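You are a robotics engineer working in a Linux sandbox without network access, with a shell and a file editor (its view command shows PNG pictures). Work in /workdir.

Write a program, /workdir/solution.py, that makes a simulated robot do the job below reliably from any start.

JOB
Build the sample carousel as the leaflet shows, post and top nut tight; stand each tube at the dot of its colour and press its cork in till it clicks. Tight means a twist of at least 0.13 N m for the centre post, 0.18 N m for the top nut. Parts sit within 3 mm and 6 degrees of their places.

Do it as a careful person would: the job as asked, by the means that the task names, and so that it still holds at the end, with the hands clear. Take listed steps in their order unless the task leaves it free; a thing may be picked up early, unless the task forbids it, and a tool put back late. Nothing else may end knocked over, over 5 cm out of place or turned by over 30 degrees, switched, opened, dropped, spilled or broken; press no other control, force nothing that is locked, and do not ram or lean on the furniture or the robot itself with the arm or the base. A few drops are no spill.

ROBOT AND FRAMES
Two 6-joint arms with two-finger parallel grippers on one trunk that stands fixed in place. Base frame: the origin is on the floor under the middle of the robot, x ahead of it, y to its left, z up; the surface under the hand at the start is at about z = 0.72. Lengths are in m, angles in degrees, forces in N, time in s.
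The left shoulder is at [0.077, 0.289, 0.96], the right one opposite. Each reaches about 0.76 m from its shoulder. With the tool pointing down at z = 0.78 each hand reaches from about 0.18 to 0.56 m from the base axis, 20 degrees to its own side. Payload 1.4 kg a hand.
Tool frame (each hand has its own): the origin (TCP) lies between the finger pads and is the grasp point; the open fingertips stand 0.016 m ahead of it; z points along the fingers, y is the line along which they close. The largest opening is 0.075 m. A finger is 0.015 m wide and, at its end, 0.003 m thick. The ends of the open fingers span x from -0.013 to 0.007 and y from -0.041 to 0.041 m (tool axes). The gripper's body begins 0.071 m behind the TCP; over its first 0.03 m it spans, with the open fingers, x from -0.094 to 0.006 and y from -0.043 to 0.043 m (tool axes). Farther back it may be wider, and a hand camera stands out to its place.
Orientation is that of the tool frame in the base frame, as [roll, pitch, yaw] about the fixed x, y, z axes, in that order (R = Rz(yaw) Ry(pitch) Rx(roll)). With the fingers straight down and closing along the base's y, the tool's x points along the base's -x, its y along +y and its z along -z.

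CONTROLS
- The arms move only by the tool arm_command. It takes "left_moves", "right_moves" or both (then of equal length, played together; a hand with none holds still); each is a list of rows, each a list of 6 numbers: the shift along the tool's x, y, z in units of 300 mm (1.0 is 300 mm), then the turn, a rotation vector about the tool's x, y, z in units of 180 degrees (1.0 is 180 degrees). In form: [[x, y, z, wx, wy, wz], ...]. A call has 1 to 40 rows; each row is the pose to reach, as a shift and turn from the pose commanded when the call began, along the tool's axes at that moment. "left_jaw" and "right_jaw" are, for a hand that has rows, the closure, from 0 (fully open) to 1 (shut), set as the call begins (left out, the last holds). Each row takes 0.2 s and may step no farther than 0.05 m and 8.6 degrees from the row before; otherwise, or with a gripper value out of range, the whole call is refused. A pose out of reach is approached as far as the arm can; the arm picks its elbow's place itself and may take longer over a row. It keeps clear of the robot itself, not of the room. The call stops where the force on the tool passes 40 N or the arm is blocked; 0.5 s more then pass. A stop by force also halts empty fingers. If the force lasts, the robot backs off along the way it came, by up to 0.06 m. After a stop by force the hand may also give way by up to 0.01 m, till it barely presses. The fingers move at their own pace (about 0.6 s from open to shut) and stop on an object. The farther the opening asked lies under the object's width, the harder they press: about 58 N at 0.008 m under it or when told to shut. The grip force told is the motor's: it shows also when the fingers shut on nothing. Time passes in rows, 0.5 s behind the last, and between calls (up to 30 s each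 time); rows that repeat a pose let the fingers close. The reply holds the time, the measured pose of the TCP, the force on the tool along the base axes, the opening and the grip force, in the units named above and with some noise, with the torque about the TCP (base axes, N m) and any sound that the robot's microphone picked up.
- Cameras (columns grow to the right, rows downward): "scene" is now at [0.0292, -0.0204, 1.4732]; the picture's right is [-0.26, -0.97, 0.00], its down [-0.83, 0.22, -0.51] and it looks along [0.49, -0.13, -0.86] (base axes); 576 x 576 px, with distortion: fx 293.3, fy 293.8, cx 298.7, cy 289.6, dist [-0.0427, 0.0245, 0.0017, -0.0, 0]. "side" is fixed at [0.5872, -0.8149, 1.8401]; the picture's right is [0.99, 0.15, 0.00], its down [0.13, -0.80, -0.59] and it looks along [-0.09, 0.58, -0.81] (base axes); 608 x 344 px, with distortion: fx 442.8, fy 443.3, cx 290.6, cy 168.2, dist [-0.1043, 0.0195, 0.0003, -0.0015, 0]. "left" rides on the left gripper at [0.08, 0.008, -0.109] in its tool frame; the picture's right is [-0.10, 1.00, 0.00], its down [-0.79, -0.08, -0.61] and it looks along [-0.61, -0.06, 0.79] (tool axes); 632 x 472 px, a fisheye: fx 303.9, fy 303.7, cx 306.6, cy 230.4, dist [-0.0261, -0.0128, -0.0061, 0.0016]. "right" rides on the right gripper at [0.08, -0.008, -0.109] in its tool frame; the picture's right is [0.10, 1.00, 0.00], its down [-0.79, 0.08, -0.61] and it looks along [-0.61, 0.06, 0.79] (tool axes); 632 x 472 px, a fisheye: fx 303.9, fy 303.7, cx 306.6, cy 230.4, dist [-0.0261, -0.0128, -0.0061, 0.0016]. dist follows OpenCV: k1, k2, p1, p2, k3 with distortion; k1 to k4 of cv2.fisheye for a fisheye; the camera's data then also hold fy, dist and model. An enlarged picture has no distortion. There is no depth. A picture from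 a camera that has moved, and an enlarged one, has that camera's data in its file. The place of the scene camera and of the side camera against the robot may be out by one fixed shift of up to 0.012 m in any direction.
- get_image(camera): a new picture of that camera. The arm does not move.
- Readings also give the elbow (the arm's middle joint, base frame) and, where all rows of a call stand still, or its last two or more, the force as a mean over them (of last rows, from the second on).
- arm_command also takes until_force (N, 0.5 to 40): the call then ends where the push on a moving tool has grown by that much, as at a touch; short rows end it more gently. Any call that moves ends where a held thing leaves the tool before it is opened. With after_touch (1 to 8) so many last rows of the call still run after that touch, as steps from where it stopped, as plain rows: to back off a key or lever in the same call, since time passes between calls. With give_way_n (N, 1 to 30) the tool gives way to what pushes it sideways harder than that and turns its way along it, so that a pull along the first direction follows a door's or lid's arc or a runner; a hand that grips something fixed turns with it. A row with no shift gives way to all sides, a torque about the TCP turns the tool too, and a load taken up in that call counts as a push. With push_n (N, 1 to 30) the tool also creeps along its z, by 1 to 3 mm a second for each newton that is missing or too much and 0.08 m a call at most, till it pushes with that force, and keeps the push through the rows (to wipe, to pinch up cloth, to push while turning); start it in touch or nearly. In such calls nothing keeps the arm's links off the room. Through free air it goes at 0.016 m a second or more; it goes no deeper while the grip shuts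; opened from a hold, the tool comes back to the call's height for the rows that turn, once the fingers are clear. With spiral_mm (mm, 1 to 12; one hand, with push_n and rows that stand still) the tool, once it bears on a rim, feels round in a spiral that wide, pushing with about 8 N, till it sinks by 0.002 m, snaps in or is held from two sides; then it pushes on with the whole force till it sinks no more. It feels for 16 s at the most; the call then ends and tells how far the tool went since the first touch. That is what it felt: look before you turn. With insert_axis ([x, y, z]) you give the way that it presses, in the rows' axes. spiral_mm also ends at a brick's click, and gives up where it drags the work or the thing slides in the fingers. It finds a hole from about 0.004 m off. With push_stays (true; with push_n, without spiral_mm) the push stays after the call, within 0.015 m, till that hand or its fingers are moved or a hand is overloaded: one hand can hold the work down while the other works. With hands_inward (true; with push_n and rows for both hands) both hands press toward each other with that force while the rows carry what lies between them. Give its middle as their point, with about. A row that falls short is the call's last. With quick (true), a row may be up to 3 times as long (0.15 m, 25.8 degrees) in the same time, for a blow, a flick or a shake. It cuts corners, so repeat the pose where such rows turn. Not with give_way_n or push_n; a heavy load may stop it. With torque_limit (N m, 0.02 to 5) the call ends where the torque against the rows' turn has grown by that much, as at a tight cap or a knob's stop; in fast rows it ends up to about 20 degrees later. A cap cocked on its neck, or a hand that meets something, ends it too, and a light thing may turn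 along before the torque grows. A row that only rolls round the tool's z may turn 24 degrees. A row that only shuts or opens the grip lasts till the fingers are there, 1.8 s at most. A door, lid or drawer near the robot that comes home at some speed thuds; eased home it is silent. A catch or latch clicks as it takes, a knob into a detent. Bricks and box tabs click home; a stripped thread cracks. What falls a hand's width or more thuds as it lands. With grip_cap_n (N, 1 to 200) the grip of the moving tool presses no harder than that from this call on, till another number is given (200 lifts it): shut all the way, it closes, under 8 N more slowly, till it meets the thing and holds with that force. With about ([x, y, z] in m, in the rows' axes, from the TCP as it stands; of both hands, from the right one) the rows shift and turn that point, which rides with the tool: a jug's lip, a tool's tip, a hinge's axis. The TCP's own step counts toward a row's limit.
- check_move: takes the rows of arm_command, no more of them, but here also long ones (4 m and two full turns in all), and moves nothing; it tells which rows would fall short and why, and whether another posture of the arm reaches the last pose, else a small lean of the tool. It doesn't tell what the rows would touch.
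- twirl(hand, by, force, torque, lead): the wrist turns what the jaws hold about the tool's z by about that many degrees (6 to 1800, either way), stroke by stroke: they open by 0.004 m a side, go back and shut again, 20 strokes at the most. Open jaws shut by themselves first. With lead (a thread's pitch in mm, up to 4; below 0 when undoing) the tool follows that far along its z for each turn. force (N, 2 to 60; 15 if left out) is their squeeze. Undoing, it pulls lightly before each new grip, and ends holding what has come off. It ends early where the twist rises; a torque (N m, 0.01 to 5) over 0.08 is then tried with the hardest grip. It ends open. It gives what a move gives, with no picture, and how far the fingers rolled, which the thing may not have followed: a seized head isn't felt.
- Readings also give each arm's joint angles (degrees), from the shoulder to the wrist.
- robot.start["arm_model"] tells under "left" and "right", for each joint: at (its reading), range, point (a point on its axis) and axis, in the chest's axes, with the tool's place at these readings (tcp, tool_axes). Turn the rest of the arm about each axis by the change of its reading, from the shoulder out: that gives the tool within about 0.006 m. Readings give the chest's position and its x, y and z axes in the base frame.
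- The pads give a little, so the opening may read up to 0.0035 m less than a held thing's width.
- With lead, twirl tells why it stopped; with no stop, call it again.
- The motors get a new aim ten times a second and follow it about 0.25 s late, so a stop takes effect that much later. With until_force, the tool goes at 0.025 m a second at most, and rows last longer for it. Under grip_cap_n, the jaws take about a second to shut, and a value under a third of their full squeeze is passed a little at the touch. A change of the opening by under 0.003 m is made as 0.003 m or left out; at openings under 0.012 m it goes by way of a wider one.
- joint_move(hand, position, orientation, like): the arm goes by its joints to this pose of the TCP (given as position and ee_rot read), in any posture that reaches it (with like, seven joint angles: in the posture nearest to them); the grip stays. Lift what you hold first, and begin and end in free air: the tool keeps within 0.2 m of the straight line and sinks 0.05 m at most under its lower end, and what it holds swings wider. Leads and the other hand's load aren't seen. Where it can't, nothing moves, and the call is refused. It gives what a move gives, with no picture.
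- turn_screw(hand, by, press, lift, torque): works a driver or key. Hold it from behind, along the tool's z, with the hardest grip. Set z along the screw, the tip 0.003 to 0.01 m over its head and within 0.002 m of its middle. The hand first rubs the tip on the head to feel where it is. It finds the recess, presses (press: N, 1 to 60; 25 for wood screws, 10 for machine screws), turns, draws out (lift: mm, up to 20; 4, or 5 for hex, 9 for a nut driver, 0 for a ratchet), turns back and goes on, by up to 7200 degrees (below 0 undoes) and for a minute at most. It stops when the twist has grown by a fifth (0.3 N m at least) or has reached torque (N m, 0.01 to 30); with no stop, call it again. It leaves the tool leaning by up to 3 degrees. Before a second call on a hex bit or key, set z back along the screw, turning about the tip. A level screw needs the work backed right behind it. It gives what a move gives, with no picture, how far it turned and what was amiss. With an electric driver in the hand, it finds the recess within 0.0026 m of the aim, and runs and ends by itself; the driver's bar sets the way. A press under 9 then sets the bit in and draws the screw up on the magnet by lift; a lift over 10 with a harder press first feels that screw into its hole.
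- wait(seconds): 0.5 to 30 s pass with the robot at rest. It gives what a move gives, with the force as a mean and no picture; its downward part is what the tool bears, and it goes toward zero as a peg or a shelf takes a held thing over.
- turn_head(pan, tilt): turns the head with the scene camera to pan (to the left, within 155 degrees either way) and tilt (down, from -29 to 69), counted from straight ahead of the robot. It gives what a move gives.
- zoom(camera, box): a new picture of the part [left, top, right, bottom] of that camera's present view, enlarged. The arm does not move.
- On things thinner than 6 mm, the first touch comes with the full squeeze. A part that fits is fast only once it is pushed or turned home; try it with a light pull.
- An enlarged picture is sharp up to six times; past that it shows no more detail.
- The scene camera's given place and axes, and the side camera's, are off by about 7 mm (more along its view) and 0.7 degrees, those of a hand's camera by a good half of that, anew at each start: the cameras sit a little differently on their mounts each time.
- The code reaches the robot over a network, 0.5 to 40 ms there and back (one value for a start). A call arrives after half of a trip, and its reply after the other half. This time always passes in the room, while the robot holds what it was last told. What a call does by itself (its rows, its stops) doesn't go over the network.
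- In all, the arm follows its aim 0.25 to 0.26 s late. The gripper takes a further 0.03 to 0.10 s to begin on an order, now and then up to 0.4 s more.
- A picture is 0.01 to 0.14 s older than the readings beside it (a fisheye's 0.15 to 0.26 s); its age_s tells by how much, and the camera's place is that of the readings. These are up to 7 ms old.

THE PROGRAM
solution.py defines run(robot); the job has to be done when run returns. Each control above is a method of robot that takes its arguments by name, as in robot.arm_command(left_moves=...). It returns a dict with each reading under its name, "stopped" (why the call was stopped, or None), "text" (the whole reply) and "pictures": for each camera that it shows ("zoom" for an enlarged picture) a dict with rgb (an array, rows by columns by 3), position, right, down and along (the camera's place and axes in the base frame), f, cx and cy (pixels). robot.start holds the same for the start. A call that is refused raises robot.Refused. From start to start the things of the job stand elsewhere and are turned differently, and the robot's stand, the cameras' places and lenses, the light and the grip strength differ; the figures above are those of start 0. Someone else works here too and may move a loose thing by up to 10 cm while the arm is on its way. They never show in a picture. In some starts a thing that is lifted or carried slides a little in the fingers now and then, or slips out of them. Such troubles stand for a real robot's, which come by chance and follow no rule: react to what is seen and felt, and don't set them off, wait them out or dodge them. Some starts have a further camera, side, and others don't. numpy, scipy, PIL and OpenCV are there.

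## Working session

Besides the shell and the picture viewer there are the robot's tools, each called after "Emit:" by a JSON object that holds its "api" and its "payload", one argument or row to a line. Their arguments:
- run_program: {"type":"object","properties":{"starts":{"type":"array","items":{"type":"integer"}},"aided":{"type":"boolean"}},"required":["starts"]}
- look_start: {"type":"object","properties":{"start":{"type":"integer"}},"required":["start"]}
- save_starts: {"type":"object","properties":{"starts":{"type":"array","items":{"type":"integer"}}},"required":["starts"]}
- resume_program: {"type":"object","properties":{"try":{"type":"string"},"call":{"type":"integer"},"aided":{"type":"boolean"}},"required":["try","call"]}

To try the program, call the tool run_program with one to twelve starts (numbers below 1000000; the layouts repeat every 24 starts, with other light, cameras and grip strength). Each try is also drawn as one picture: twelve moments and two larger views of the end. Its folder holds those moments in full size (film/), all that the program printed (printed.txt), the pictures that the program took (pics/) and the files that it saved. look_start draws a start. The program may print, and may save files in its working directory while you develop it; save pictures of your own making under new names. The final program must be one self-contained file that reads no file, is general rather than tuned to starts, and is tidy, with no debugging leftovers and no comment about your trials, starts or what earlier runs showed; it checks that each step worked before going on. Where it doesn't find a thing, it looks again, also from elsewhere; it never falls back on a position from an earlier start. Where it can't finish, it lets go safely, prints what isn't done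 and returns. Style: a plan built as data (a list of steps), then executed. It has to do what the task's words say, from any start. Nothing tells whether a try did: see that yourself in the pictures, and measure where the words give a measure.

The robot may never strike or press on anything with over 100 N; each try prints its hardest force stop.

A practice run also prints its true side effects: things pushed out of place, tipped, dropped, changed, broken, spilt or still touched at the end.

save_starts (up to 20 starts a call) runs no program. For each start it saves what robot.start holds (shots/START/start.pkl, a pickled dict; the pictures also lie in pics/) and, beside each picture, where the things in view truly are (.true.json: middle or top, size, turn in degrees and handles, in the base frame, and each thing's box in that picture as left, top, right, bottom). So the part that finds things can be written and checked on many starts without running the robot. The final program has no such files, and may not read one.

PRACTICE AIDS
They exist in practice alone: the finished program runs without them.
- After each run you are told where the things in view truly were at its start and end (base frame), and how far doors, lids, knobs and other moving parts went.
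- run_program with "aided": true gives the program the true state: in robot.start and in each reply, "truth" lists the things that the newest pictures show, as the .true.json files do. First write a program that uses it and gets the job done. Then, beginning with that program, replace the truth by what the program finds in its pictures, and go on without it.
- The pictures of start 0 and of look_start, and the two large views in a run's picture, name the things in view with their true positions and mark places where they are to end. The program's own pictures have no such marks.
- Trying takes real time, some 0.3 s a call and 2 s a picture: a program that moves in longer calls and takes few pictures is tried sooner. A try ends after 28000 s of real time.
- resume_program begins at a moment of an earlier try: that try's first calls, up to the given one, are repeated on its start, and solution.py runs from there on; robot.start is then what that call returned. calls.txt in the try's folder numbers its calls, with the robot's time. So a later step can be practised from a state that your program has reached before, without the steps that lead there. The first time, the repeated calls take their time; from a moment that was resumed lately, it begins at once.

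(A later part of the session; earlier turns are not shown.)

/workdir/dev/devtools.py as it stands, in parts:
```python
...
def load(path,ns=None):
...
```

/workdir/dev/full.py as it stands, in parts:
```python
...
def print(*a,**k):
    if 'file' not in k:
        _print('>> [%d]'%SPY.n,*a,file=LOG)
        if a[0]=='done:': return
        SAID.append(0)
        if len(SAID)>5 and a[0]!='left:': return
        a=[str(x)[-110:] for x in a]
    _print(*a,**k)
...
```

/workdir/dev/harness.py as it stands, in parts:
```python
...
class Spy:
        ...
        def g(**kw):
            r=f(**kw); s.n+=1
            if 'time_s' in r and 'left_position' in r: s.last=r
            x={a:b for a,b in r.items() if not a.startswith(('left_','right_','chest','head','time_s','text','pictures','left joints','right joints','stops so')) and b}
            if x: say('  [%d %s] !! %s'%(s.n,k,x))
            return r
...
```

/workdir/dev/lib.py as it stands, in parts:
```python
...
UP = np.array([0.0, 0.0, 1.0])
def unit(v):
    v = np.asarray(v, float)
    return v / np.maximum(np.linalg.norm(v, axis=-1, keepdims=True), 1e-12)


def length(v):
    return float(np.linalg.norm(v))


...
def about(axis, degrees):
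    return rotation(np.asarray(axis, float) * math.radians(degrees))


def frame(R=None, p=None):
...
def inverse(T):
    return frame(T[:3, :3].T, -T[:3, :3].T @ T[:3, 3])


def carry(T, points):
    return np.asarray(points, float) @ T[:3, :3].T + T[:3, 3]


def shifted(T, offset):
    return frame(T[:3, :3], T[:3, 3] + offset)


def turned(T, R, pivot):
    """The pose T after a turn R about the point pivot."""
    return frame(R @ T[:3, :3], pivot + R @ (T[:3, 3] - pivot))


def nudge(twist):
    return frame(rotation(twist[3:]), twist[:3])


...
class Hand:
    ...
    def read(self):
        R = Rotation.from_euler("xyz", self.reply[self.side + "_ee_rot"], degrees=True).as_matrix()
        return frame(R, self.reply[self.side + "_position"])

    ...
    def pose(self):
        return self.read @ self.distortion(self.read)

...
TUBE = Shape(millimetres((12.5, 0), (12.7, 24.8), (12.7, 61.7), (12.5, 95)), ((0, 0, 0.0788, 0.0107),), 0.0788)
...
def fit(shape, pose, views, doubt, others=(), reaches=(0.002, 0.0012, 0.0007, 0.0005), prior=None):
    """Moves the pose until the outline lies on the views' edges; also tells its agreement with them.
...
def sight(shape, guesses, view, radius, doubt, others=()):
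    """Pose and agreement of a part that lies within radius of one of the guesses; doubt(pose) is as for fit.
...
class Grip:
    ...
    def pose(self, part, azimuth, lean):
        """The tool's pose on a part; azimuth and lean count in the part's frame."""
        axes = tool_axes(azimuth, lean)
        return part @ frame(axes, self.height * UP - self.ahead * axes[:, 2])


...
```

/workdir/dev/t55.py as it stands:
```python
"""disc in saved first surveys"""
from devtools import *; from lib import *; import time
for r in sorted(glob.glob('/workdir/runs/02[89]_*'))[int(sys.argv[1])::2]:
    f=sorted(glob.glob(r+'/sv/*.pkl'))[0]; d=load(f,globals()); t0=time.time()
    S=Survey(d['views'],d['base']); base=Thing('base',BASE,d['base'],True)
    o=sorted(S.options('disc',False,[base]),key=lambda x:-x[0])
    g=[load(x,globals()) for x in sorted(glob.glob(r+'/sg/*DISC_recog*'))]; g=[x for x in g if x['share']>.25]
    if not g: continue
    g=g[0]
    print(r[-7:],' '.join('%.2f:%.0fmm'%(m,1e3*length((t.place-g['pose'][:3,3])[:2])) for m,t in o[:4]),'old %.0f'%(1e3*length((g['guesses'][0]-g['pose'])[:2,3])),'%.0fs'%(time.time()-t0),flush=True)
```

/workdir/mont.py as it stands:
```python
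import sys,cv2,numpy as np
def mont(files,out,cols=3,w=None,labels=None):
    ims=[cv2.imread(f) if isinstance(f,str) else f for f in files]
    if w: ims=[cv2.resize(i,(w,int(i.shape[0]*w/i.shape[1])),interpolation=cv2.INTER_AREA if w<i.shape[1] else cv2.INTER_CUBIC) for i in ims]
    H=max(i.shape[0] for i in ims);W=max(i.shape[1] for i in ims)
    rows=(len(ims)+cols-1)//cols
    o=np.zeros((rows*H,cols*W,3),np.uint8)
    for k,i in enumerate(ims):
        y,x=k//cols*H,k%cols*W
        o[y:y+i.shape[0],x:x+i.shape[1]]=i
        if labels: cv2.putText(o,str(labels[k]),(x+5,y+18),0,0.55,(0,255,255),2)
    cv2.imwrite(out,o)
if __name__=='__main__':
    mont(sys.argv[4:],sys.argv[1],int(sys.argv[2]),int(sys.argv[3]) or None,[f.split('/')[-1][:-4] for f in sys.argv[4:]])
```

```bash
cd /workdir; for x in "84 932" "94 964" "94 780" "91 895" "93 962" "93 518"; do set -- $x; echo "=== $1 $2"; grep -n -B7 -A3 ">> \[$2\] trouble" runs/029_start$1/dev.log | cut -c1-220; done
```

```text
=== 84 932
907->> [928] done: press a cork into the orange tube
908-== presshe blue tube: call 928, t 1473, real 2887, cpu 107
909- [928] pick cork at [354  74 720] axis [-0. -0.  1.]: right lean 24 az 76 mark 14
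910-  [930] moved right to [354  72 781] off 3.3 mm 0.6 deg F [-1. -1.  0.] w 40.6 cpu 0.2
911-  [931] fit CORK_recog 0.03 at [359.2  92.7 720.5] moved [ 5.1 18.7  0.4 -0.   0.  -0. ]
912-  [932] fit CORK_recog 0.02 at [359.6  92.7 720.7] moved [ 5.5 18.7  0.7  0.   0.   0. ]
913-== trouble: call 932, t 1479, real 2897, cpu 108
914:>> [932] trouble with 'press a cork into the blue tube': the cork is not seen where it should be
915- [932] withdraw left 0.0414
916- [932] withdraw right 0.0406
917-  [935] push 0 miss [-0.2 -0.9 -5.8] turn [-0.4  0.5 -0. ] Fz -0.8 Tz 0.01 w 48.6
=== 94 964
916->> [960] done: press a cork into the yellow tube
917-== pressthe red tube: call 960, t 1491, real 2923, cpu 117
918- [960] pick cork at [ 316 -175  721] axis [ 0.01 -0.    1.  ]: right lean 16 az 28 mark 14
919-  [962] moved right to [ 315 -176  781] off 6.9 mm 0.8 deg F [-0.  0.  0.] w 40.7 cpu 0.1
920-  [963] fit CORK_recog 0.01 at [ 303.7 -169.7  720.6] moved [-12.5   5.4  -0.   -0.    0.   -0. ]
921-  [964] fit CORK_recog 0.16 at [ 343.9 -182.4  721.9] moved [27.7 -7.2  1.5  0.  -0.  -0. ]
922-== trouble: call 964, t 1496, real 2932, cpu 119
923:>> [964] trouble with 'press a cork into the red tube': the cork is not seen where it should be
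924- [964] withdraw left 0.0359
925- [964] withdraw right 0.0407
926-  [967] push 0 miss [-1.3 -0.  -3.5] turn [-0.1  0.5 -0.1] Fz -0.3 Tz 0.01 w 48.7
=== 94 780
749-  [774] push 0 miss [ 1.6 -1.  -0.4] turn [-0.5  0.  -0.2] Fz -0.4 Tz -0.01 w 23.4
750-  [775] push 2 miss [0.7 0.2 4.3] turn [-0.5 -0.  -0.2] Fz 2.7 Tz -0.01 w 23.4
751-  [776] push 0 miss [ 1.7 -1.6 -3.3] turn [-0.5 -0.  -0.3] Fz -0.6 Tz -0.01 w 23.4
752-  [777] push 0 miss [-0.2 -0.3 -5.2] turn [ 0.1  0.2 -0.4] Fz -2.0 Tz -0.01 w 23.4
753-  [779] moved left to [453 -60 923] off 2.3 mm 0.2 deg F [-1.  1. -1.] w 23.4 cpu 0.0
754-  [780] fit TUBE_load 0.17 at [453.  -59.3 821.6] moved [-1.5  0.6 -1.4  0.2  1.3  0. ]
755-== trouble: call 780, t 1258, real 2522, cpu 87
756:>> [780] trouble with 'stand the green tube at its dot': the green tube is not seen where it should be
757- [780] withdraw left 0.0234
758- [781] set_aside 
759-  [782] push 0 miss [0.6 0.5 2.5] turn [-0.2 -0.2  0.1] Fz -2.3 Tz 0.01 w 23.4
=== 91 895
868-  [891] fit CORK_load 0.61 at [361.3  66.9 754.7] moved [-1.5  0.2  0.9 -0.3  0.1  0. ]
869-  [893] moved right to [528 -57 868] off 8.4 mm 0.8 deg F [ 0. -0.  1.] w 28.6 cpu 0.2
870-  [894] fit CORK_load 0.61 at [531.5 -54.  853.7] moved [-0.2 -0.   0.1  0.  -0.  -0. ]
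871-  [895] fit STACK_fits 0.20 at [485.3 -41.4 718.4] moved [-5.3  0.4  1.6  0.6  0.3  0.1]
872-  [895] fit STACK_fits 0.23 at [484.5 -41.2 717.4] moved [-4.6 -1.1  0.7 -0.1 -0.1  0.2]
873-  [895] fit STACK_fits 0.21 at [484.4 -41.2 717.3] moved [-4.6 -1.1  0.6 -0.  -0.1  0.3]
874-== trouble: call 895, t 1429, real 2737, cpu 118
875:>> [895] trouble with 'press a cork into the orange tube': the base is not seen where it should be
876- [895] withdraw left 0.0406
877- [895] withdraw right 0.0286
878- [896] set_aside 
=== 93 962
917-  [958] fit CORK_load 0.61 at [347.4  15.6 754.4] moved [-0.6 -1.  -0.2 -0.1 -0.2  0. ]
918-  [960] moved right to [589  -8 870] off 6.7 mm 0.2 deg F [-2. -1. -0.] w 28.7 cpu 0.2
919-  [961] fit CORK_load 0.62 at [591.6  -5.  852.4] moved [-0.1 -0.1  0.  -0.  -0.1 -0. ]
920-  [962] fit STACK_fits 0.24 at [545.6 -29.5 719.3] moved [-3.9  0.9  1.5 -0.2  0.1 -0.1]
921-  [962] fit STACK_fits 0.24 at [545.6 -29.5 719.3] moved [-4.  -0.8  1.5 -0.2  0.1 23.9]
922-  [962] fit STACK_fits 0.24 at [545.6 -29.5 719.3] moved [-4.  -0.8  1.5 -0.3  0.1 23.9]
923-== trouble: call 962, t 1514, real 3055, cpu 139
924:>> [962] trouble with 'press a cork into the orange tube': the base is not seen where it should be
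925- [962] withdraw left 0.0407
926- [962] withdraw right 0.0287
927- [963] set_aside 
=== 93 518
484-  [512] closed w 28.6 g 33
485-  [513] push 12 miss [-2.9 -1.8 -0.5] turn [-0.5  0.  -0.1] Fz 12.1 Tz 0.05 w 28.6
486-  [514] push 12 miss [-4.3 -0.  -2. ] turn [0.1 0.1 2.5] Fz 11.7 Tz 0.52 w 28.6
487-  [515] push 12 miss [-3.2  1.  -3.1] turn [-0.1  0.   1.7] Fz 12.5 Tz 0.29 w 28.6
488-  [516] push 0 miss [-0.5  1.  -0.9] turn [ 0.5 -0.4  1. ] Fz 1.3 Tz 0.08 w 28.6
489-  [518] push 0 miss [-1.1 -1.  -6.2] turn [-0.2  0.6 -0.2] Fz -0.8 Tz 0.04 w 40.6
490-== trouble: call 518, t 891, real 1980, cpu 58
491:>> [518] trouble with 'tighten the top nut': no free way for the right hand
492- [518] withdraw left 0.0750
493- [518] withdraw right 0.0406
494-  [521] push 0 miss [ 0.1 -0.2 -1.6] turn [-0.   0.1 -0. ] Fz -1.3 Tz 0.02 w 48.6
```

```bash
cd /workdir; sed -i 's/^    f=sorted(glob.glob(r+.\/sv\/\*.pkl.))\[0\];/    if r.endswith("75"): continue\n&/' dev/t55.py; (cd dev; python3 t55.py 1); grep -n -A12 "\[932\] withdraw right" runs/029_start84/dev.log | grep found; grep -n "found" runs/029_start84/dev.log runs/029_start94/dev.log | cut -c1-700; sed -n 725,754p runs/029_start94/dev.log | cut -c1-200; python3 mont.py /tmp/m.png 3 500 runs/029_start84/ov/0932_CORK* runs/029_start94/ov/0964_CORK* runs/029_start94/ov/0780_TUBE* runs/029_start91/ov/0895_STACK* runs/029_start93/ov/0962_STACK* runs/029_start94/ov/07[56]*_TUBE_load*
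```

```text
start73 0.69:3mm 0.09:492mm 0.06:334mm 0.05:327mm old 3 7s
runs/029_start84/dev.log:50:  found cor 69 [304 -12], cor 69 [234 -38], dis 68 [ 247 -247], cor 66 [420 120], cor 66 [469 196], cor 65 [502 129], cor 64 [354  74], cor 58 [211 -98], nut 54 [327 -90], pur 41 [661 259], ora 38 [750 181], yel 34 [632 184], pin 29 [583  57], blu 27 [605   1], pos 23 [ 430 -220] lying, red 22 [675  71], gre 13 [640  36]
runs/029_start84/dev.log:932:  found cor 65 [419 114], cor 62 [304 -11]
runs/029_start94/dev.log:51:  found cor 67 [380   6], cor 67 [424 177], cor 67 [ 376 -177], cor 66 [402 110], cor 65 [376 -85], dis 65 [ 506 -375], cor 64 [ 386 -291], cor 62 [ 316 -176], nut 54 [ 426 -226], ora 40 [561 298], pos 38 [ 526 -239] lying, pur 36 [391 310], pin 32 [482  89], blu 29 [535  58], red 27 [547 159], yel 24 [489 140], gre 17 [541 108]
runs/029_start94/dev.log:785:  found cor 66 [375 -84], cor 65 [380   5], cor 64 [ 316 -175], cor 63 [ 385 -290], cor 62 [ 374 -176], cor 62 [402 109], cor 61 [423 177], blu 35 [533  59], gre 25 [379 274]
runs/029_start94/dev.log:942:  found cor 70 [376 -85], cor 67 [381   6], cor 66 [402 110], cor 64 [ 375 -178], cor 60 [ 355 -222]
  [751] push 0 miss [-0.5 -0.3  2. ] turn [-0.3 -0.1 -0.3] Fz 0.3 Tz 0.03 w 23.4
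  [752] push 2 miss [-1.7  0.4  4.2] turn [-0.2  0.  -0.4] Fz 0.2 Tz -0.03 w 23.4
  [753] push 0 miss [-0.9 -0.  -2.9] turn [-0.1 -0.1 -0.4] Fz 0.6 Tz -0.01 w 23.4
  [754] push 0 miss [-0.1 -0.5  0. ] turn [-0.2 -0.2 -0.3] Fz 0.3 Tz 0.01 w 23.4
  [755] push 2 miss [ 1.4 -0.3 -4. ] turn [-0.1 -0.  -0.1] Fz 0.6 Tz 0.01 w 23.4
 [755] work_in catch 0.0100 az 157
  [756] push 0 miss [-0.8  0.9  0.2] turn [-0.1  0.1 -0.3] Fz 0.3 Tz 0.00 w 23.4
  [757] push 2 miss [-1.5 -0.3  5. ] turn [-0.4 -0.1 -0.5] Fz 3.9 Tz -0.02 w 23.4
  [758] push 0 miss [-0.4  0.1 -2.8] turn [-0.1  0.2 -0.4] Fz -1.2 Tz 0.01 w 23.4
  [759] push 0 miss [-0.5  0.9 -1.5] turn [-0.2  0.2 -0.4] Fz -0.5 Tz -0.03 w 23.4
  [760] push 2 miss [-0.2  1.2  4.7] turn [-0.1  0.  -0.1] Fz 2.4 Tz 0.05 w 23.4
  [761] push 0 miss [ 0.6  0.5 -5.4] turn [-0.2  0.3 -0.4] Fz -1.4 Tz -0.04 w 23.4
  [762] push 0 miss [-0.3  0.3 -2.4] turn [ 0.1 -0.  -0.4] Fz -1.1 Tz 0.00 w 23.4
  [763] push 2 miss [-0.7  0.5  4.8] turn [-0.1  0.1 -0.4] Fz 3.7 Tz -0.05 w 23.4
  [764] push 0 miss [-0.8 -1.6 -3.1] turn [ 0.1 -0.2 -0.5] Fz -0.2 Tz -0.06 w 23.4
  [765] push 0 miss [ 0.3 -0.3  3.1] turn [-0.7 -0.  -0.5] Fz 0.9 Tz -0.01 w 23.4
  [766] push 2 miss [-1.  -0.2  4.4] turn [-0.1  0.1 -0.4] Fz 2.7 Tz 0.01 w 23.4
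  [767] push 0 miss [ 0.2  0.3 -4.6] turn [-0.1  0.1 -0.3] Fz -0.1 Tz 0.00 w 23.4
  [768] push 0 miss [ 0.9 -0.2  2.4] turn [-0.5 -0.2 -0.4] Fz -0.1 Tz 0.02 w 23.4
  [769] push 2 miss [1.8 0.7 4. ] turn [-0.4 -0.2 -0.3] Fz 2.3 Tz 0.04 w 23.4
  [770] push 0 miss [ 2.1 -0.2 -1.9] turn [-0.4 -0.2 -0.1] Fz -1.7 Tz -0.01 w 23.4
  [771] push 0 miss [ 1.2 -0.6 -0.3] turn [-0.1 -0.5 -0.2] Fz 0.2 Tz 0.01 w 23.4
  [772] push 2 miss [ 0.7 -0.4  3.9] turn [-0.6 -0.2 -0.3] Fz 2.8 Tz -0.05 w 23.4
  [773] push 0 miss [ 1.9 -1.2 -3.9] turn [-0.3 -0.3 -0.3] Fz -1.5 Tz -0.03 w 23.4
  [774] push 0 miss [ 1.6 -1.  -0.4] turn [-0.5  0.  -0.2] Fz -0.4 Tz -0.01 w 23.4
  [775] push 2 miss [0.7 0.2 4.3] turn [-0.5 -0.  -0.2] Fz 2.7 Tz -0.01 w 23.4
  [776] push 0 miss [ 1.7 -1.6 -3.3] turn [-0.5 -0.  -0.3] Fz -0.6 Tz -0.01 w 23.4
  [777] push 0 miss [-0.2 -0.3 -5.2] turn [ 0.1  0.2 -0.4] Fz -2.0 Tz -0.01 w 23.4
  [779] moved left to [453 -60 923] off 2.3 mm 0.2 deg F [-1.  1. -1.] w 23.4 cpu 0.0
  [780] fit TUBE_load 0.17 at [453.  -59.3 821.6] moved [-1.5  0.6 -1.4  0.2  1.3  0. ]Traceback (most recent call last):
  File "/workdir/dev/t55.py", line 5, in <module>
    f=sorted(glob.glob(r+'/sv/*.pkl'))[0]; d=load(f,globals()); t0=time.time()
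      ~~~~~~~~~~~~~~~~~~~~~~~~~~~~~~~~^^^
IndexError: list index out of range
[ WARN:0@0.015] global loadsave.cpp:275 findDecoder imread_('runs/029_start94/ov/07[56]*_TUBE_load*'): can't open/read file: check file path/integrity
Traceback (most recent call last):
  File "/workdir/mont.py", line 14, in <module>
    mont(sys.argv[4:],sys.argv[1],int(sys.argv[2]),int(sys.argv[3]) or None,[f.split('/')[-1][:-4] for f in sys.argv[4:]])
    ~~~~^^^^^^^^^^^^^^^^^^^^^^^^^^^^^^^^^^^^^^^^^^^^^^^^^^^^^^^^^^^^^^^^^^^^^^^^^^^^^^^^^^^^^^^^^^^^^^^^^^^^^^^^^^^^^^^^^^
  File "/workdir/mont.py", line 4, in mont
    if w: ims=[cv2.resize(i,(w,int(i.shape[0]*w/i.shape[1])),interpolation=cv2.INTER_AREA if w<i.shape[1] else cv2.INTER_CUBIC) for i in ims]
                                   ^^^^^^^
AttributeError: 'NoneType' object has no attribute 'shape'
```

View /tmp/m.png

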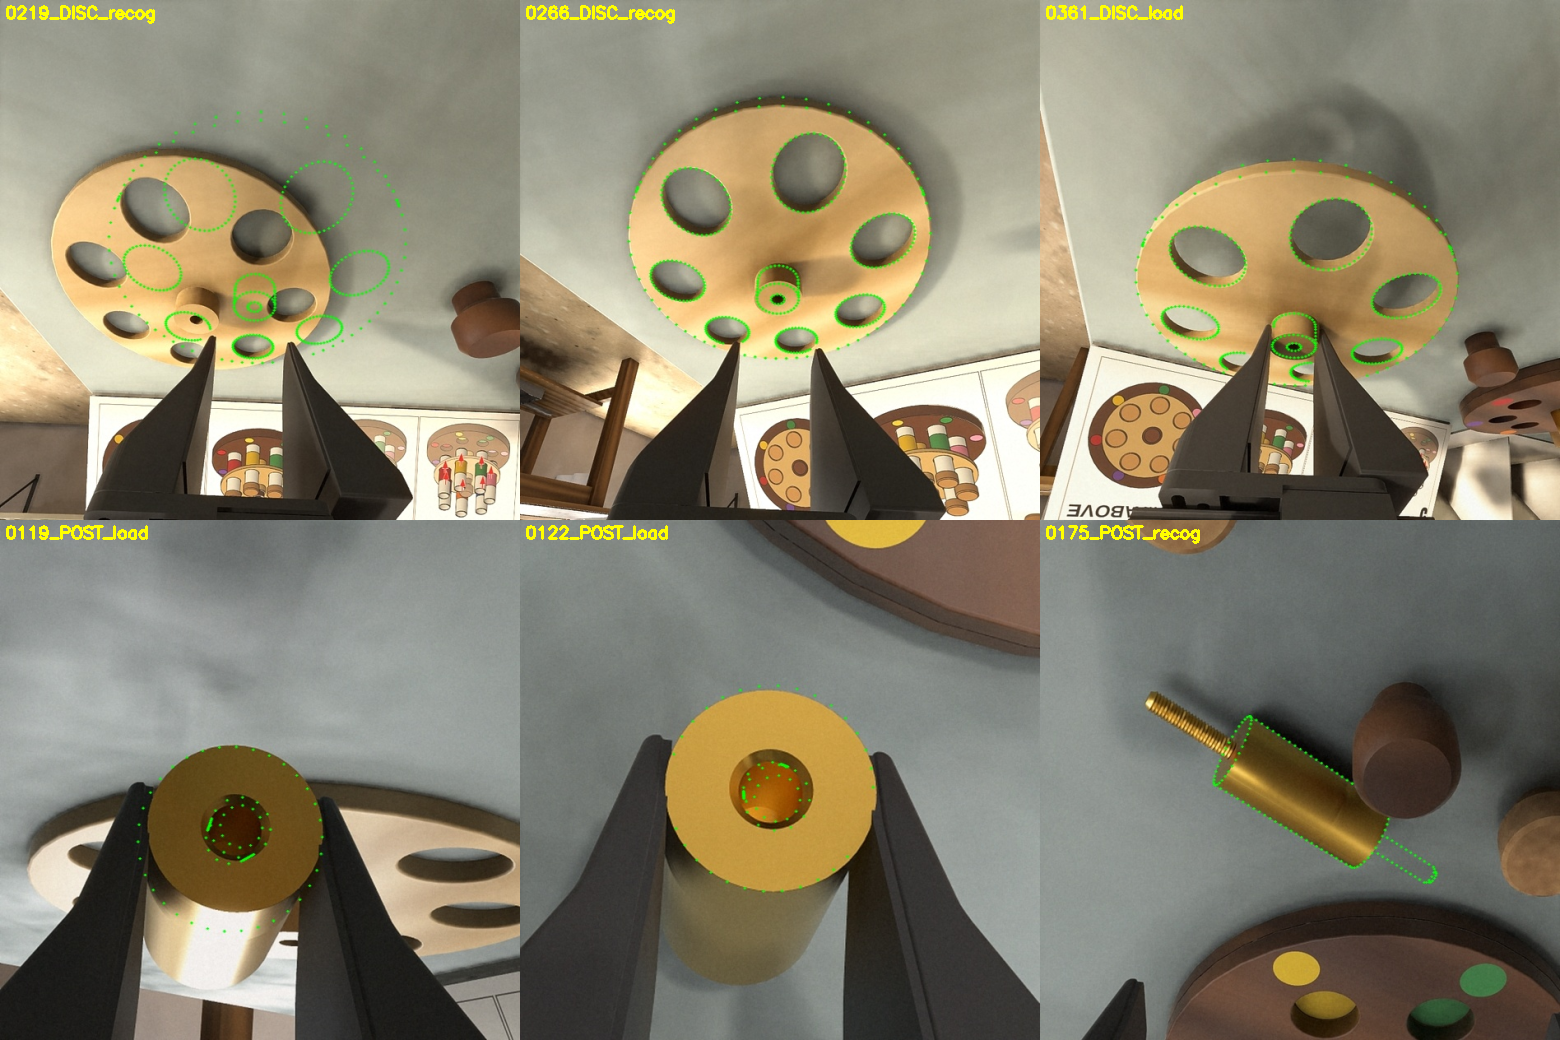

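```bash
cd /workdir; sed -i 's/^    if r.endswith("75"): continue/    if not glob.glob(r+"\/sv\/*.pkl"): continue/' dev/t55.py; (cd dev; python3 t55.py 1); ls runs/029_start94/ov | grep -E "^07[2-8]"; sed -n 700,724p runs/029_start94/dev.log | cut -c1-200; python3 mont.py /tmp/m.png 3 500 runs/029_start84/ov/0932_CORK* runs/029_start94/ov/0964_CORK* runs/029_start94/ov/0780_TUBE* runs/029_start91/ov/0895_STACK* runs/029_start93/ov/0962_STACK* $(ls runs/029_start94/ov/07[2-7]*_TUBE_load* | tail -1)
```

```text
start73 0.69:3mm 0.09:492mm 0.06:334mm 0.05:327mm old 3 7s
start79 0.70:1mm 0.09:505mm 0.08:210mm 0.07:637mm old 1 7s
start83 0.41:5mm 0.09:382mm 0.07:486mm 0.07:562mm old 3 7s
start85 0.69:3mm 0.13:468mm 0.08:301mm 0.05:264mm old 2 7s
start87 0.45:2mm 0.08:376mm 0.06:447mm 0.06:205mm old 15 7s
start89 0.65:4mm 0.09:602mm 0.06:502mm 0.06:501mm old 3 7s
start91 0.67:1mm 0.08:510mm 0.08:591mm 0.06:231mm old 1 7s
start93 0.68:2mm 0.10:443mm 0.08:473mm 0.07:558mm old 2 7s
start95 0.68:1mm 0.09:481mm 0.04:335mm 0.04:608mm old 1 6s
0745_TUBE_load.jpg
0746_STACK_fits.jpg
0780_TUBE_load.jpg
0785_TUBE_load.jpg
  [726] push 0 miss [ 0.4 -0.   1.8] turn [0.1 0.1 0.2] Fz -2.3 Tz 0.02 w 23.4
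  [727] push 0 miss [-1.3 -0.9 -0.2] turn [-0.  -0.1  0. ] Fz 0.4 Tz -0.05 w 23.4
  [728] push 2 miss [-1.9  0.4  5.5] turn [-0.1  0.   0.1] Fz 3.3 Tz 0.03 w 23.4
  [729] push 0 miss [-0.8 -2.2  1.2] turn [-0.2  0.1  0. ] Fz -1.3 Tz -0.01 w 23.4
  [730] push 0 miss [ 0.5 -0.7  4.4] turn [-0.3 -0.   0.2] Fz -2.0 Tz 0.07 w 23.4
  [731] push 2 miss [-1.3  0.4  5.7] turn [-0.2 -0.1 -0.1] Fz 4.6 Tz 0.04 w 23.4
  [732] push 0 miss [-0.2 -0.4  1.1] turn [-0.2 -0.1  0.1] Fz -0.8 Tz 0.00 w 23.4
  [733] push 0 miss [-0.4 -0.5  0.1] turn [ 0.   0.2 -0. ] Fz 0.0 Tz 0.01 w 23.4
  [734] push 2 miss [-0.7  1.8  5.7] turn [-0.1  0.   0.1] Fz 1.2 Tz 0.05 w 23.4
  [735] push 0 miss [-0.3  0.2  0.9] turn [-0.1 -0.   0.2] Fz -2.3 Tz 0.04 w 23.4
  [736] push 0 miss [0.4 0.4 5.4] turn [-0.5 -0.4  0.1] Fz -0.6 Tz -0.01 w 23.4
  [737] push 2 miss [-1.   0.9  5.6] turn [-0.   0.   0.1] Fz 3.7 Tz -0.02 w 23.4
  [738] push 0 miss [ 0.5  1.1 -2.6] turn [0.2 0.2 0.2] Fz -3.4 Tz 0.02 w 23.4
  [739] push 0 miss [-0.3 -1.   2. ] turn [-0.1 -0.2  0.2] Fz 0.0 Tz 0.01 w 23.4
  [740] push 2 miss [-2.3 -0.7  5.3] turn [-0.1 -0.1 -0. ] Fz 1.1 Tz 0.02 w 23.4
  [741] push 0 miss [-0.7 -1.7  1.4] turn [-0.  -0.1  0. ] Fz -1.6 Tz -0.01 w 23.4
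  [742] push 0 miss [ 0.7  0.3 -1.7] turn [0.2 0.2 0.3] Fz 1.4 Tz 0.02 w 23.4
  [744] moved left to [452 -60 922] off 1.1 mm 0.3 deg F [-0.  0. -1.] w 23.4 cpu 0.0
  [745] fit TUBE_load 0.32 at [451.5 -60.4 820.7] moved [-1.3  0.6 -0.7  0.3  0.5 -0. ]
  [746] fit STACK_fits 0.83 at [504.5 -72.  720.3] moved [-0.4 -0.3  0.   0.3 -0.2  0.1]
  [747] push 0 miss [-0.3 -0.7  3.5] turn [ 0.1 -0.   0.1] Fz 0.7 Tz 0.00 w 23.4
 [747] work_in catch 0.0666 az 157
  [748] push 0 miss [-0.6  0.4 -3.6] turn [ 0.1  0.2 -0.2] Fz 1.2 Tz -0.02 w 23.4
  [749] push 2 miss [-1.   1.2  4.6] turn [-0.5  0.  -0.3] Fz 1.5 Tz -0.01 w 23.4
  [750] push 0 miss [ 0.3 -0.7 -0.1] turn [-0.3 -0.  -0.3] Fz -1.3 Tz 0.03 w 23.4
```

View /tmp/m.png

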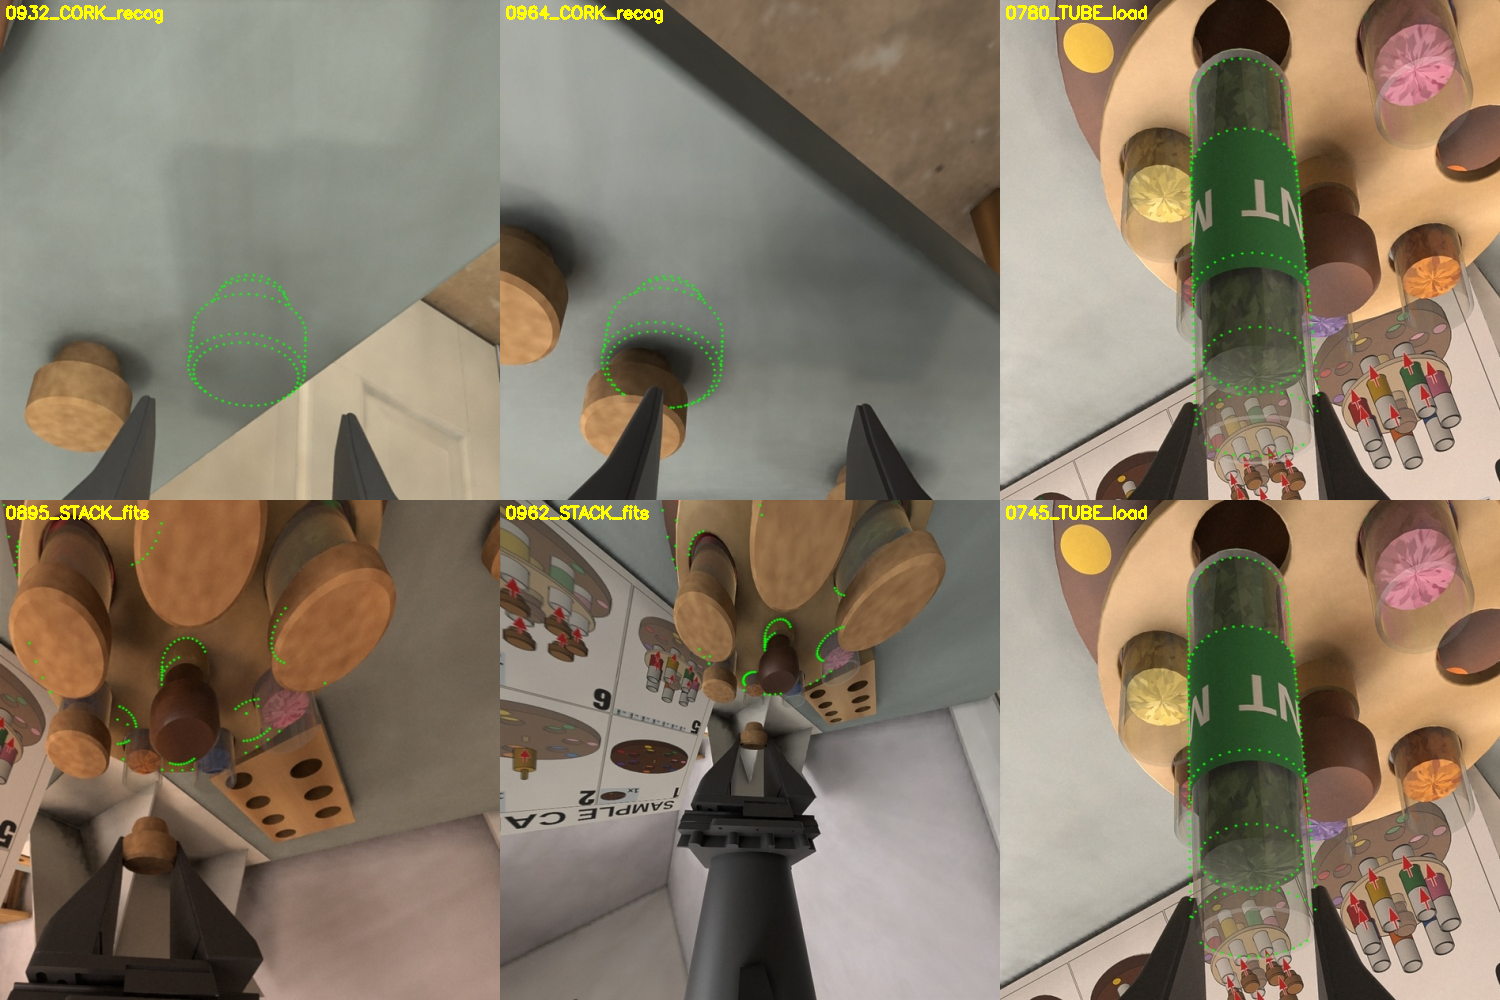

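```bash
cd /workdir; grep -n "TUBE_\|pick green\|closed" runs/029_start94/dev.log | sed -n '/pick green/,$p' | head -24 | cut -c1-170; cd dev; cat > t56.py <<'E'
from devtools import *; from lib import *
for f in sorted(glob.glob('/workdir/runs/029_start94/sg/0*TUBE_load.pkl')):
    n=int(os.path.basename(f)[:4])
    if not 690<n<790: continue
    d=load(f,globals()); v=d['view']; g=d['guesses'][0]; rng=np.random.default_rng(0); R=[]
    for i in range(60):
        p=g@frame(p=[0,0,.079])@nudge(rng.normal(size=6)*[.002,.002,.003,.04,.04,0])@frame(p=[0,0,-.079])
        p,s=sight(TUBE,[p],v,.004,lambda _:[.004]*3+[.06,.06,1e-6]); R.append((s,p))
    R.sort(key=lambda r:-r[0]); held=lambda p:np.r_[carry(inverse(v.tool)@p,[0,0,.079])*1e3,carry(inverse(v.tool)@p,[0,0,0])*1e3].round(1)
    print(n,'guess',held(g),'got %.2f'%d['share'],held(d['pose']))
    for s,p in R[:3]: print('    %.2f'%s,held(p))
E
python3 t56.py
```

```text
680: [703] pick green tube at [541 108 724] axis [0. 0. 1.]: left lean 32 az 344 mark 14
683:  [708] fit TUBE_recog 0.52 at [538.6 108.4 720.5] moved [-2.4  0.7 -3.4  0.2 -0.2  0. ]
686:  [711] closed w 24.0 g 30
689:  [715] fit TUBE_load 0.29 at [545.4 106.5 758.1] moved [  6.8  -2.5 -13.2  -2.5  -6.8  -0.1]
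691:  [718] fit TUBE_load 0.34 at [455.  -61.1 826.4] moved [ 0.2 -0.2 -0.9 -0.1  1.3  0. ]
718:  [745] fit TUBE_load 0.32 at [451.5 -60.4 820.7] moved [-1.3  0.6 -0.7  0.3  0.5 -0. ]
754:  [780] fit TUBE_load 0.17 at [453.  -59.3 821.6] moved [-1.5  0.6 -1.4  0.2  1.3  0. ]
762:  [785] fit TUBE_load 0.33 at [386.4 272.1 752.6] moved [-2.7  1.4  0.9  0.5  0.8 -0. ]
787: [829] pick green tube at [383 274 720] axis [-0.  0.  1.]: left lean 32 az 339 mark 13
790:  [834] fit TUBE_recog 0.60 at [378.6 274.3 717.9] moved [-3.7  1.6 -2.1 -0.1 -0.2 -0. ]
793:  [837] closed w 23.9 g 26
795:  [840] fit TUBE_load 0.62 at [376.4 275.1 756. ] moved [-0.2  0.1 -0.5 -0.7 -0.3 -0. ]
797:  [843] fit TUBE_load 0.61 at [454.9 -60.4 825.2] moved [-0.1 -0.  -0.1  0.   0.2 -0. ]
808:  [852] fit TUBE_on_ca 0.52 at [452.7 -60.5 727.7] moved [-0.3  0.2 -0.3  0.2  0.2  0. ]
813:  [857] fit TUBE_on_ca 0.66 at [453.8 -61.2 728.3] moved [-0.  -0.6 -0.2 -0.8 -0.9 -0. ]
818:  [860] fit TUBE_recog 0.56 at [532.6  60.6 720.4] moved [-0.2  1.6 -2.5  0.1 -0.2  0. ]
821:  [863] closed w 23.9 g 28
823:  [866] fit TUBE_load 0.60 at [528.5  60.5 762.5] moved [ 0.9 -1.5 -0.2 -0.9 -0.5 -0. ]
825:  [869] fit TUBE_load 0.82 at [527.8 -24.8 825.9] moved [ 0.1  0.   0.  -0.  -0.1 -0. ]
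836:  [879] fit TUBE_on_ca 0.41 at [526.1 -26.2 725.8] moved [-0.4 -1.2 -0.4  0.3  0.5  0. ]
841:  [884] fit TUBE_on_ca 0.46 at [527.  -26.8 726.6] moved [-0.1  0.   0.1 -0.4 -1.3  0. ]
853:  [895] closed w 28.3 g 40
860:  [903] fit TUBE_on_ca 0.55 at [455.7 -61.  729.7] moved [-0.2  1.5  0.2  0.7 -0.   0. ]
883:  [926] closed w 28.7 g 40
715 guess [ 0.1 -0.5  8.6 42.  -0.9 75.5] got 0.29 [ 9.7 -0.3 18.9 43.  -1.6 90.6]
    0.11 [ 6.1 -1.3 17.7 45.6 -1.2 86.1]
    0.07 [ 6.5 -0.4 15.3 45.8 -1.1 83.9]
    0.07 [-2.1  1.8  9.  39.3 -1.6 76.2]
718 guess [ 9.7 -0.3 18.9 43.  -1.6 90.6] got 0.34 [ 8.4  0.1 20.5 43.1 -1.7 91.4]
    0.60 [ 5.8 -0.1 23.6 45.2 -1.8 92.1]
    0.59 [ 5.9 -0.1 23.5 45.1 -1.8 92. ]
    0.46 [ 5.8 -0.3 23.6 45.3 -1.  92. ]
745 guess [ 8.4  0.1 20.5 43.1 -1.7 91.4] got 0.32 [ 9.4  0.2 20.8 44.7 -1.5 91.4]
    0.61 [ 6.1 -0.  23.3 47.1 -1.5 90.9]
    0.57 [ 6.1  0.2 23.6 46.7 -2.  91.3]
    0.52 [ 6.5  0.  22.2 47.  -1.5 90. ]
780 guess [ 9.4  0.2 20.8 44.7 -1.5 91.4] got 0.17 [ 9.8  0.5 22.1 46.7 -1.4 92. ]
    0.65 [ 6.3  0.  23.3 49.5 -0.7 89.4]
    0.31 [ 9.  -1.1 19.8 47.6 -0.1 88.8]
    0.31 [ 9.3  0.6 21.  47.2 -1.3 90.3]
785 guess [ 9.4  0.2 20.8 44.7 -1.5 91.4] got 0.33 [10.5  0.4 19.2 46.9 -0.9 89.3]
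    0.42 [ 9.5  0.3 19.  47.4 -0.8 88.4]
    0.41 [ 9.6  0.1 18.8 47.4 -0.6 88.2]
    0.41 [10.2  0.3 18.  47.3 -0.7 87.8]
```

```bash
cd /workdir/dev; cat > t57.py <<'E'
from devtools import *; from lib import *; import re
low=[]; allsh={}
for r in sorted(glob.glob('/workdir/runs/02[89]_*')):
    for m in re.finditer(r'\[(\d+)\] fit (\w+)_load (\S+)',open(r+'/dev.log').read()):
        allsh.setdefault(m[2],[]).append(float(m[3]))
        if float(m[3])<.45: low.append(f'{r}/sg/{int(m[1]):04d}_{m[2]}_load.pkl')
for k,v in allsh.items(): print(k,len(v),np.percentile(v,[0,2,5,10,25,50]).round(2))
print(len(low))
for f in low:
    d=load(f,globals()); v=d['view']; sh=d['shape']; pose=d['pose']; dt=lambda _:d['doubt']; out=[]
    along=unit(pose[:3,3]+sh.height/2*pose[:3,2]-v.camera[:3,3])
    for depths,swings in (((-.006,-.003,0,.003,.006),(-3,0,3)),((-.008,-.006,-.004,-.002,0,.002,.004,.006,.008),(-4,-2,0,2,4))):
        mid=carry(pose,sh.height/2*UP)
        G=[shifted(turned(pose,about(v.tool[:3,1],s),mid),z*along) for z in depths for s in swings]
        p,s=sight(sh,[pose]+G,v,.003,dt); out.append('%.2f (%.1f mm)'%(s,1e3*length((p-pose)[:3,3])))
    p,s=fit(sh,pose,[v],d['doubt'],(),(.004,.003,.002,.0012,.0007,.0005)); out.append('%.2f (%.1f mm)'%(s,1e3*length((p-pose)[:3,3])))
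    print(f[14:],'%.2f'%d['share'],*out)
E
python3 t57.py
```

```text
POST 104 [0.3  0.44 0.52 0.56 0.63 0.69]
DISC 46 [0.39 0.52 0.6  0.63 0.69 0.74]
NUT 42 [0.45 0.47 0.48 0.5  0.52 0.56]
TUBE 389 [0.17 0.34 0.41 0.49 0.57 0.64]
CORK 341 [0.1  0.45 0.5  0.54 0.56 0.6 ]
37
028_start72/sg/0538_TUBE_load.pkl 0.43 0.45 (0.1 mm) 0.45 (0.1 mm) 0.40 (0.3 mm)
028_start73/sg/0127_POST_load.pkl 0.44 0.44 (0.0 mm) 0.44 (0.0 mm) 0.44 (0.0 mm)
028_start73/sg/0670_TUBE_load.pkl 0.37 0.39 (2.5 mm) 0.36 (0.1 mm) 0.30 (0.9 mm)
028_start74/sg/0518_TUBE_load.pkl 0.44 0.43 (0.1 mm) 0.43 (0.1 mm) 0.43 (0.1 mm)
028_start80/sg/0931_CORK_load.pkl 0.42 0.42 (0.1 mm) 0.42 (0.1 mm) 0.31 (4.8 mm)
028_start82/sg/0590_TUBE_load.pkl 0.38 0.38 (0.0 mm) 0.38 (0.0 mm) 0.38 (0.0 mm)
028_start82/sg/0636_TUBE_load.pkl 0.39 0.51 (2.0 mm) 0.50 (2.0 mm) 0.38 (0.0 mm)
028_start82/sg/0639_TUBE_load.pkl 0.28 0.39 (1.9 mm) 0.39 (2.1 mm) 0.28 (0.1 mm)
028_start82/sg/0784_CORK_load.pkl 0.44 0.44 (0.0 mm) 0.44 (0.0 mm) 0.44 (0.0 mm)
028_start83/sg/0539_TUBE_load.pkl 0.38 0.40 (2.4 mm) 0.41 (2.4 mm) 0.26 (1.3 mm)
029_start84/sg/0231_DISC_load.pkl 0.39 0.80 (0.1 mm) 0.80 (0.1 mm) 0.80 (0.1 mm)
029_start84/sg/0583_TUBE_load.pkl 0.38 0.41 (2.9 mm) 0.33 (0.4 mm) 0.33 (0.4 mm)
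029_start84/sg/0683_TUBE_load.pkl 0.42 0.39 (2.2 mm) 0.40 (2.0 mm) 0.31 (1.7 mm)
029_start85/sg/0101_POST_load.pkl 0.32 0.32 (0.0 mm) 0.32 (0.0 mm) 0.32 (0.0 mm)
029_start85/sg/0104_POST_load.pkl 0.30 0.30 (0.2 mm) 0.30 (0.2 mm) 0.30 (0.0 mm)
029_start85/sg/0729_TUBE_load.pkl 0.38 0.39 (2.3 mm) 0.40 (0.2 mm) 0.30 (2.1 mm)
029_start87/sg/0688_TUBE_load.pkl 0.36 0.36 (0.0 mm) 0.36 (0.0 mm) 0.23 (1.2 mm)
029_start87/sg/1050_CORK_load.pkl 0.43 0.43 (0.1 mm) 0.43 (0.1 mm) 0.43 (0.1 mm)
029_start89/sg/0496_TUBE_load.pkl 0.31 0.32 (0.3 mm) 0.32 (0.2 mm) 0.22 (1.2 mm)
029_start89/sg/0698_TUBE_load.pkl 0.42 0.46 (2.7 mm) 0.46 (2.6 mm) 0.32 (1.3 mm)
029_start89/sg/1277_CORK_load.pkl 0.43 0.43 (0.0 mm) 0.43 (0.0 mm) 0.43 (0.0 mm)
029_start89/sg/1358_CORK_load.pkl 0.43 0.43 (0.0 mm) 0.43 (0.0 mm) 0.43 (0.0 mm)
029_start89/sg/1370_CORK_load.pkl 0.10 0.08 (1.4 mm) 0.08 (1.4 mm) 0.15 (1.8 mm)
029_start89/sg/1382_CORK_load.pkl 0.17 0.16 (0.2 mm) 0.16 (0.2 mm) 0.13 (1.2 mm)
029_start90/sg/0609_TUBE_load.pkl 0.40 0.39 (0.5 mm) 0.39 (0.5 mm) 0.39 (0.5 mm)
029_start90/sg/0660_TUBE_load.pkl 0.40 0.49 (2.3 mm) 0.49 (2.1 mm) 0.31 (0.9 mm)
029_start93/sg/0620_TUBE_load.pkl 0.30 0.35 (1.0 mm) 0.37 (1.2 mm) 0.30 (0.1 mm)
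029_start93/sg/0697_TUBE_load.pkl 0.36 0.35 (0.2 mm) 0.35 (0.2 mm) 0.24 (1.5 mm)
029_start93/sg/0748_TUBE_load.pkl 0.42 0.42 (0.1 mm) 0.42 (0.1 mm) 0.31 (1.7 mm)
029_start94/sg/0505_TUBE_load.pkl 0.29 0.29 (0.0 mm) 0.29 (0.0 mm) 0.24 (2.2 mm)
029_start94/sg/0620_TUBE_load.pkl 0.37 0.35 (2.1 mm) 0.35 (2.1 mm) 0.24 (1.2 mm)
029_start94/sg/0669_TUBE_load.pkl 0.43 0.41 (0.1 mm) 0.41 (0.1 mm) 0.39 (0.1 mm)
029_start94/sg/0715_TUBE_load.pkl 0.29 0.55 (2.6 mm) 0.55 (2.6 mm) 0.33 (1.6 mm)
029_start94/sg/0718_TUBE_load.pkl 0.34 0.62 (2.2 mm) 0.62 (2.2 mm) 0.60 (2.1 mm)
029_start94/sg/0745_TUBE_load.pkl 0.32 0.62 (2.2 mm) 0.63 (2.4 mm) 0.31 (0.3 mm)
029_start94/sg/0780_TUBE_load.pkl 0.17 0.35 (1.4 mm) 0.66 (3.9 mm) 0.25 (0.5 mm)
029_start94/sg/0785_TUBE_load.pkl 0.33 0.57 (2.5 mm) 0.57 (2.5 mm) 0.41 (1.2 mm)
```

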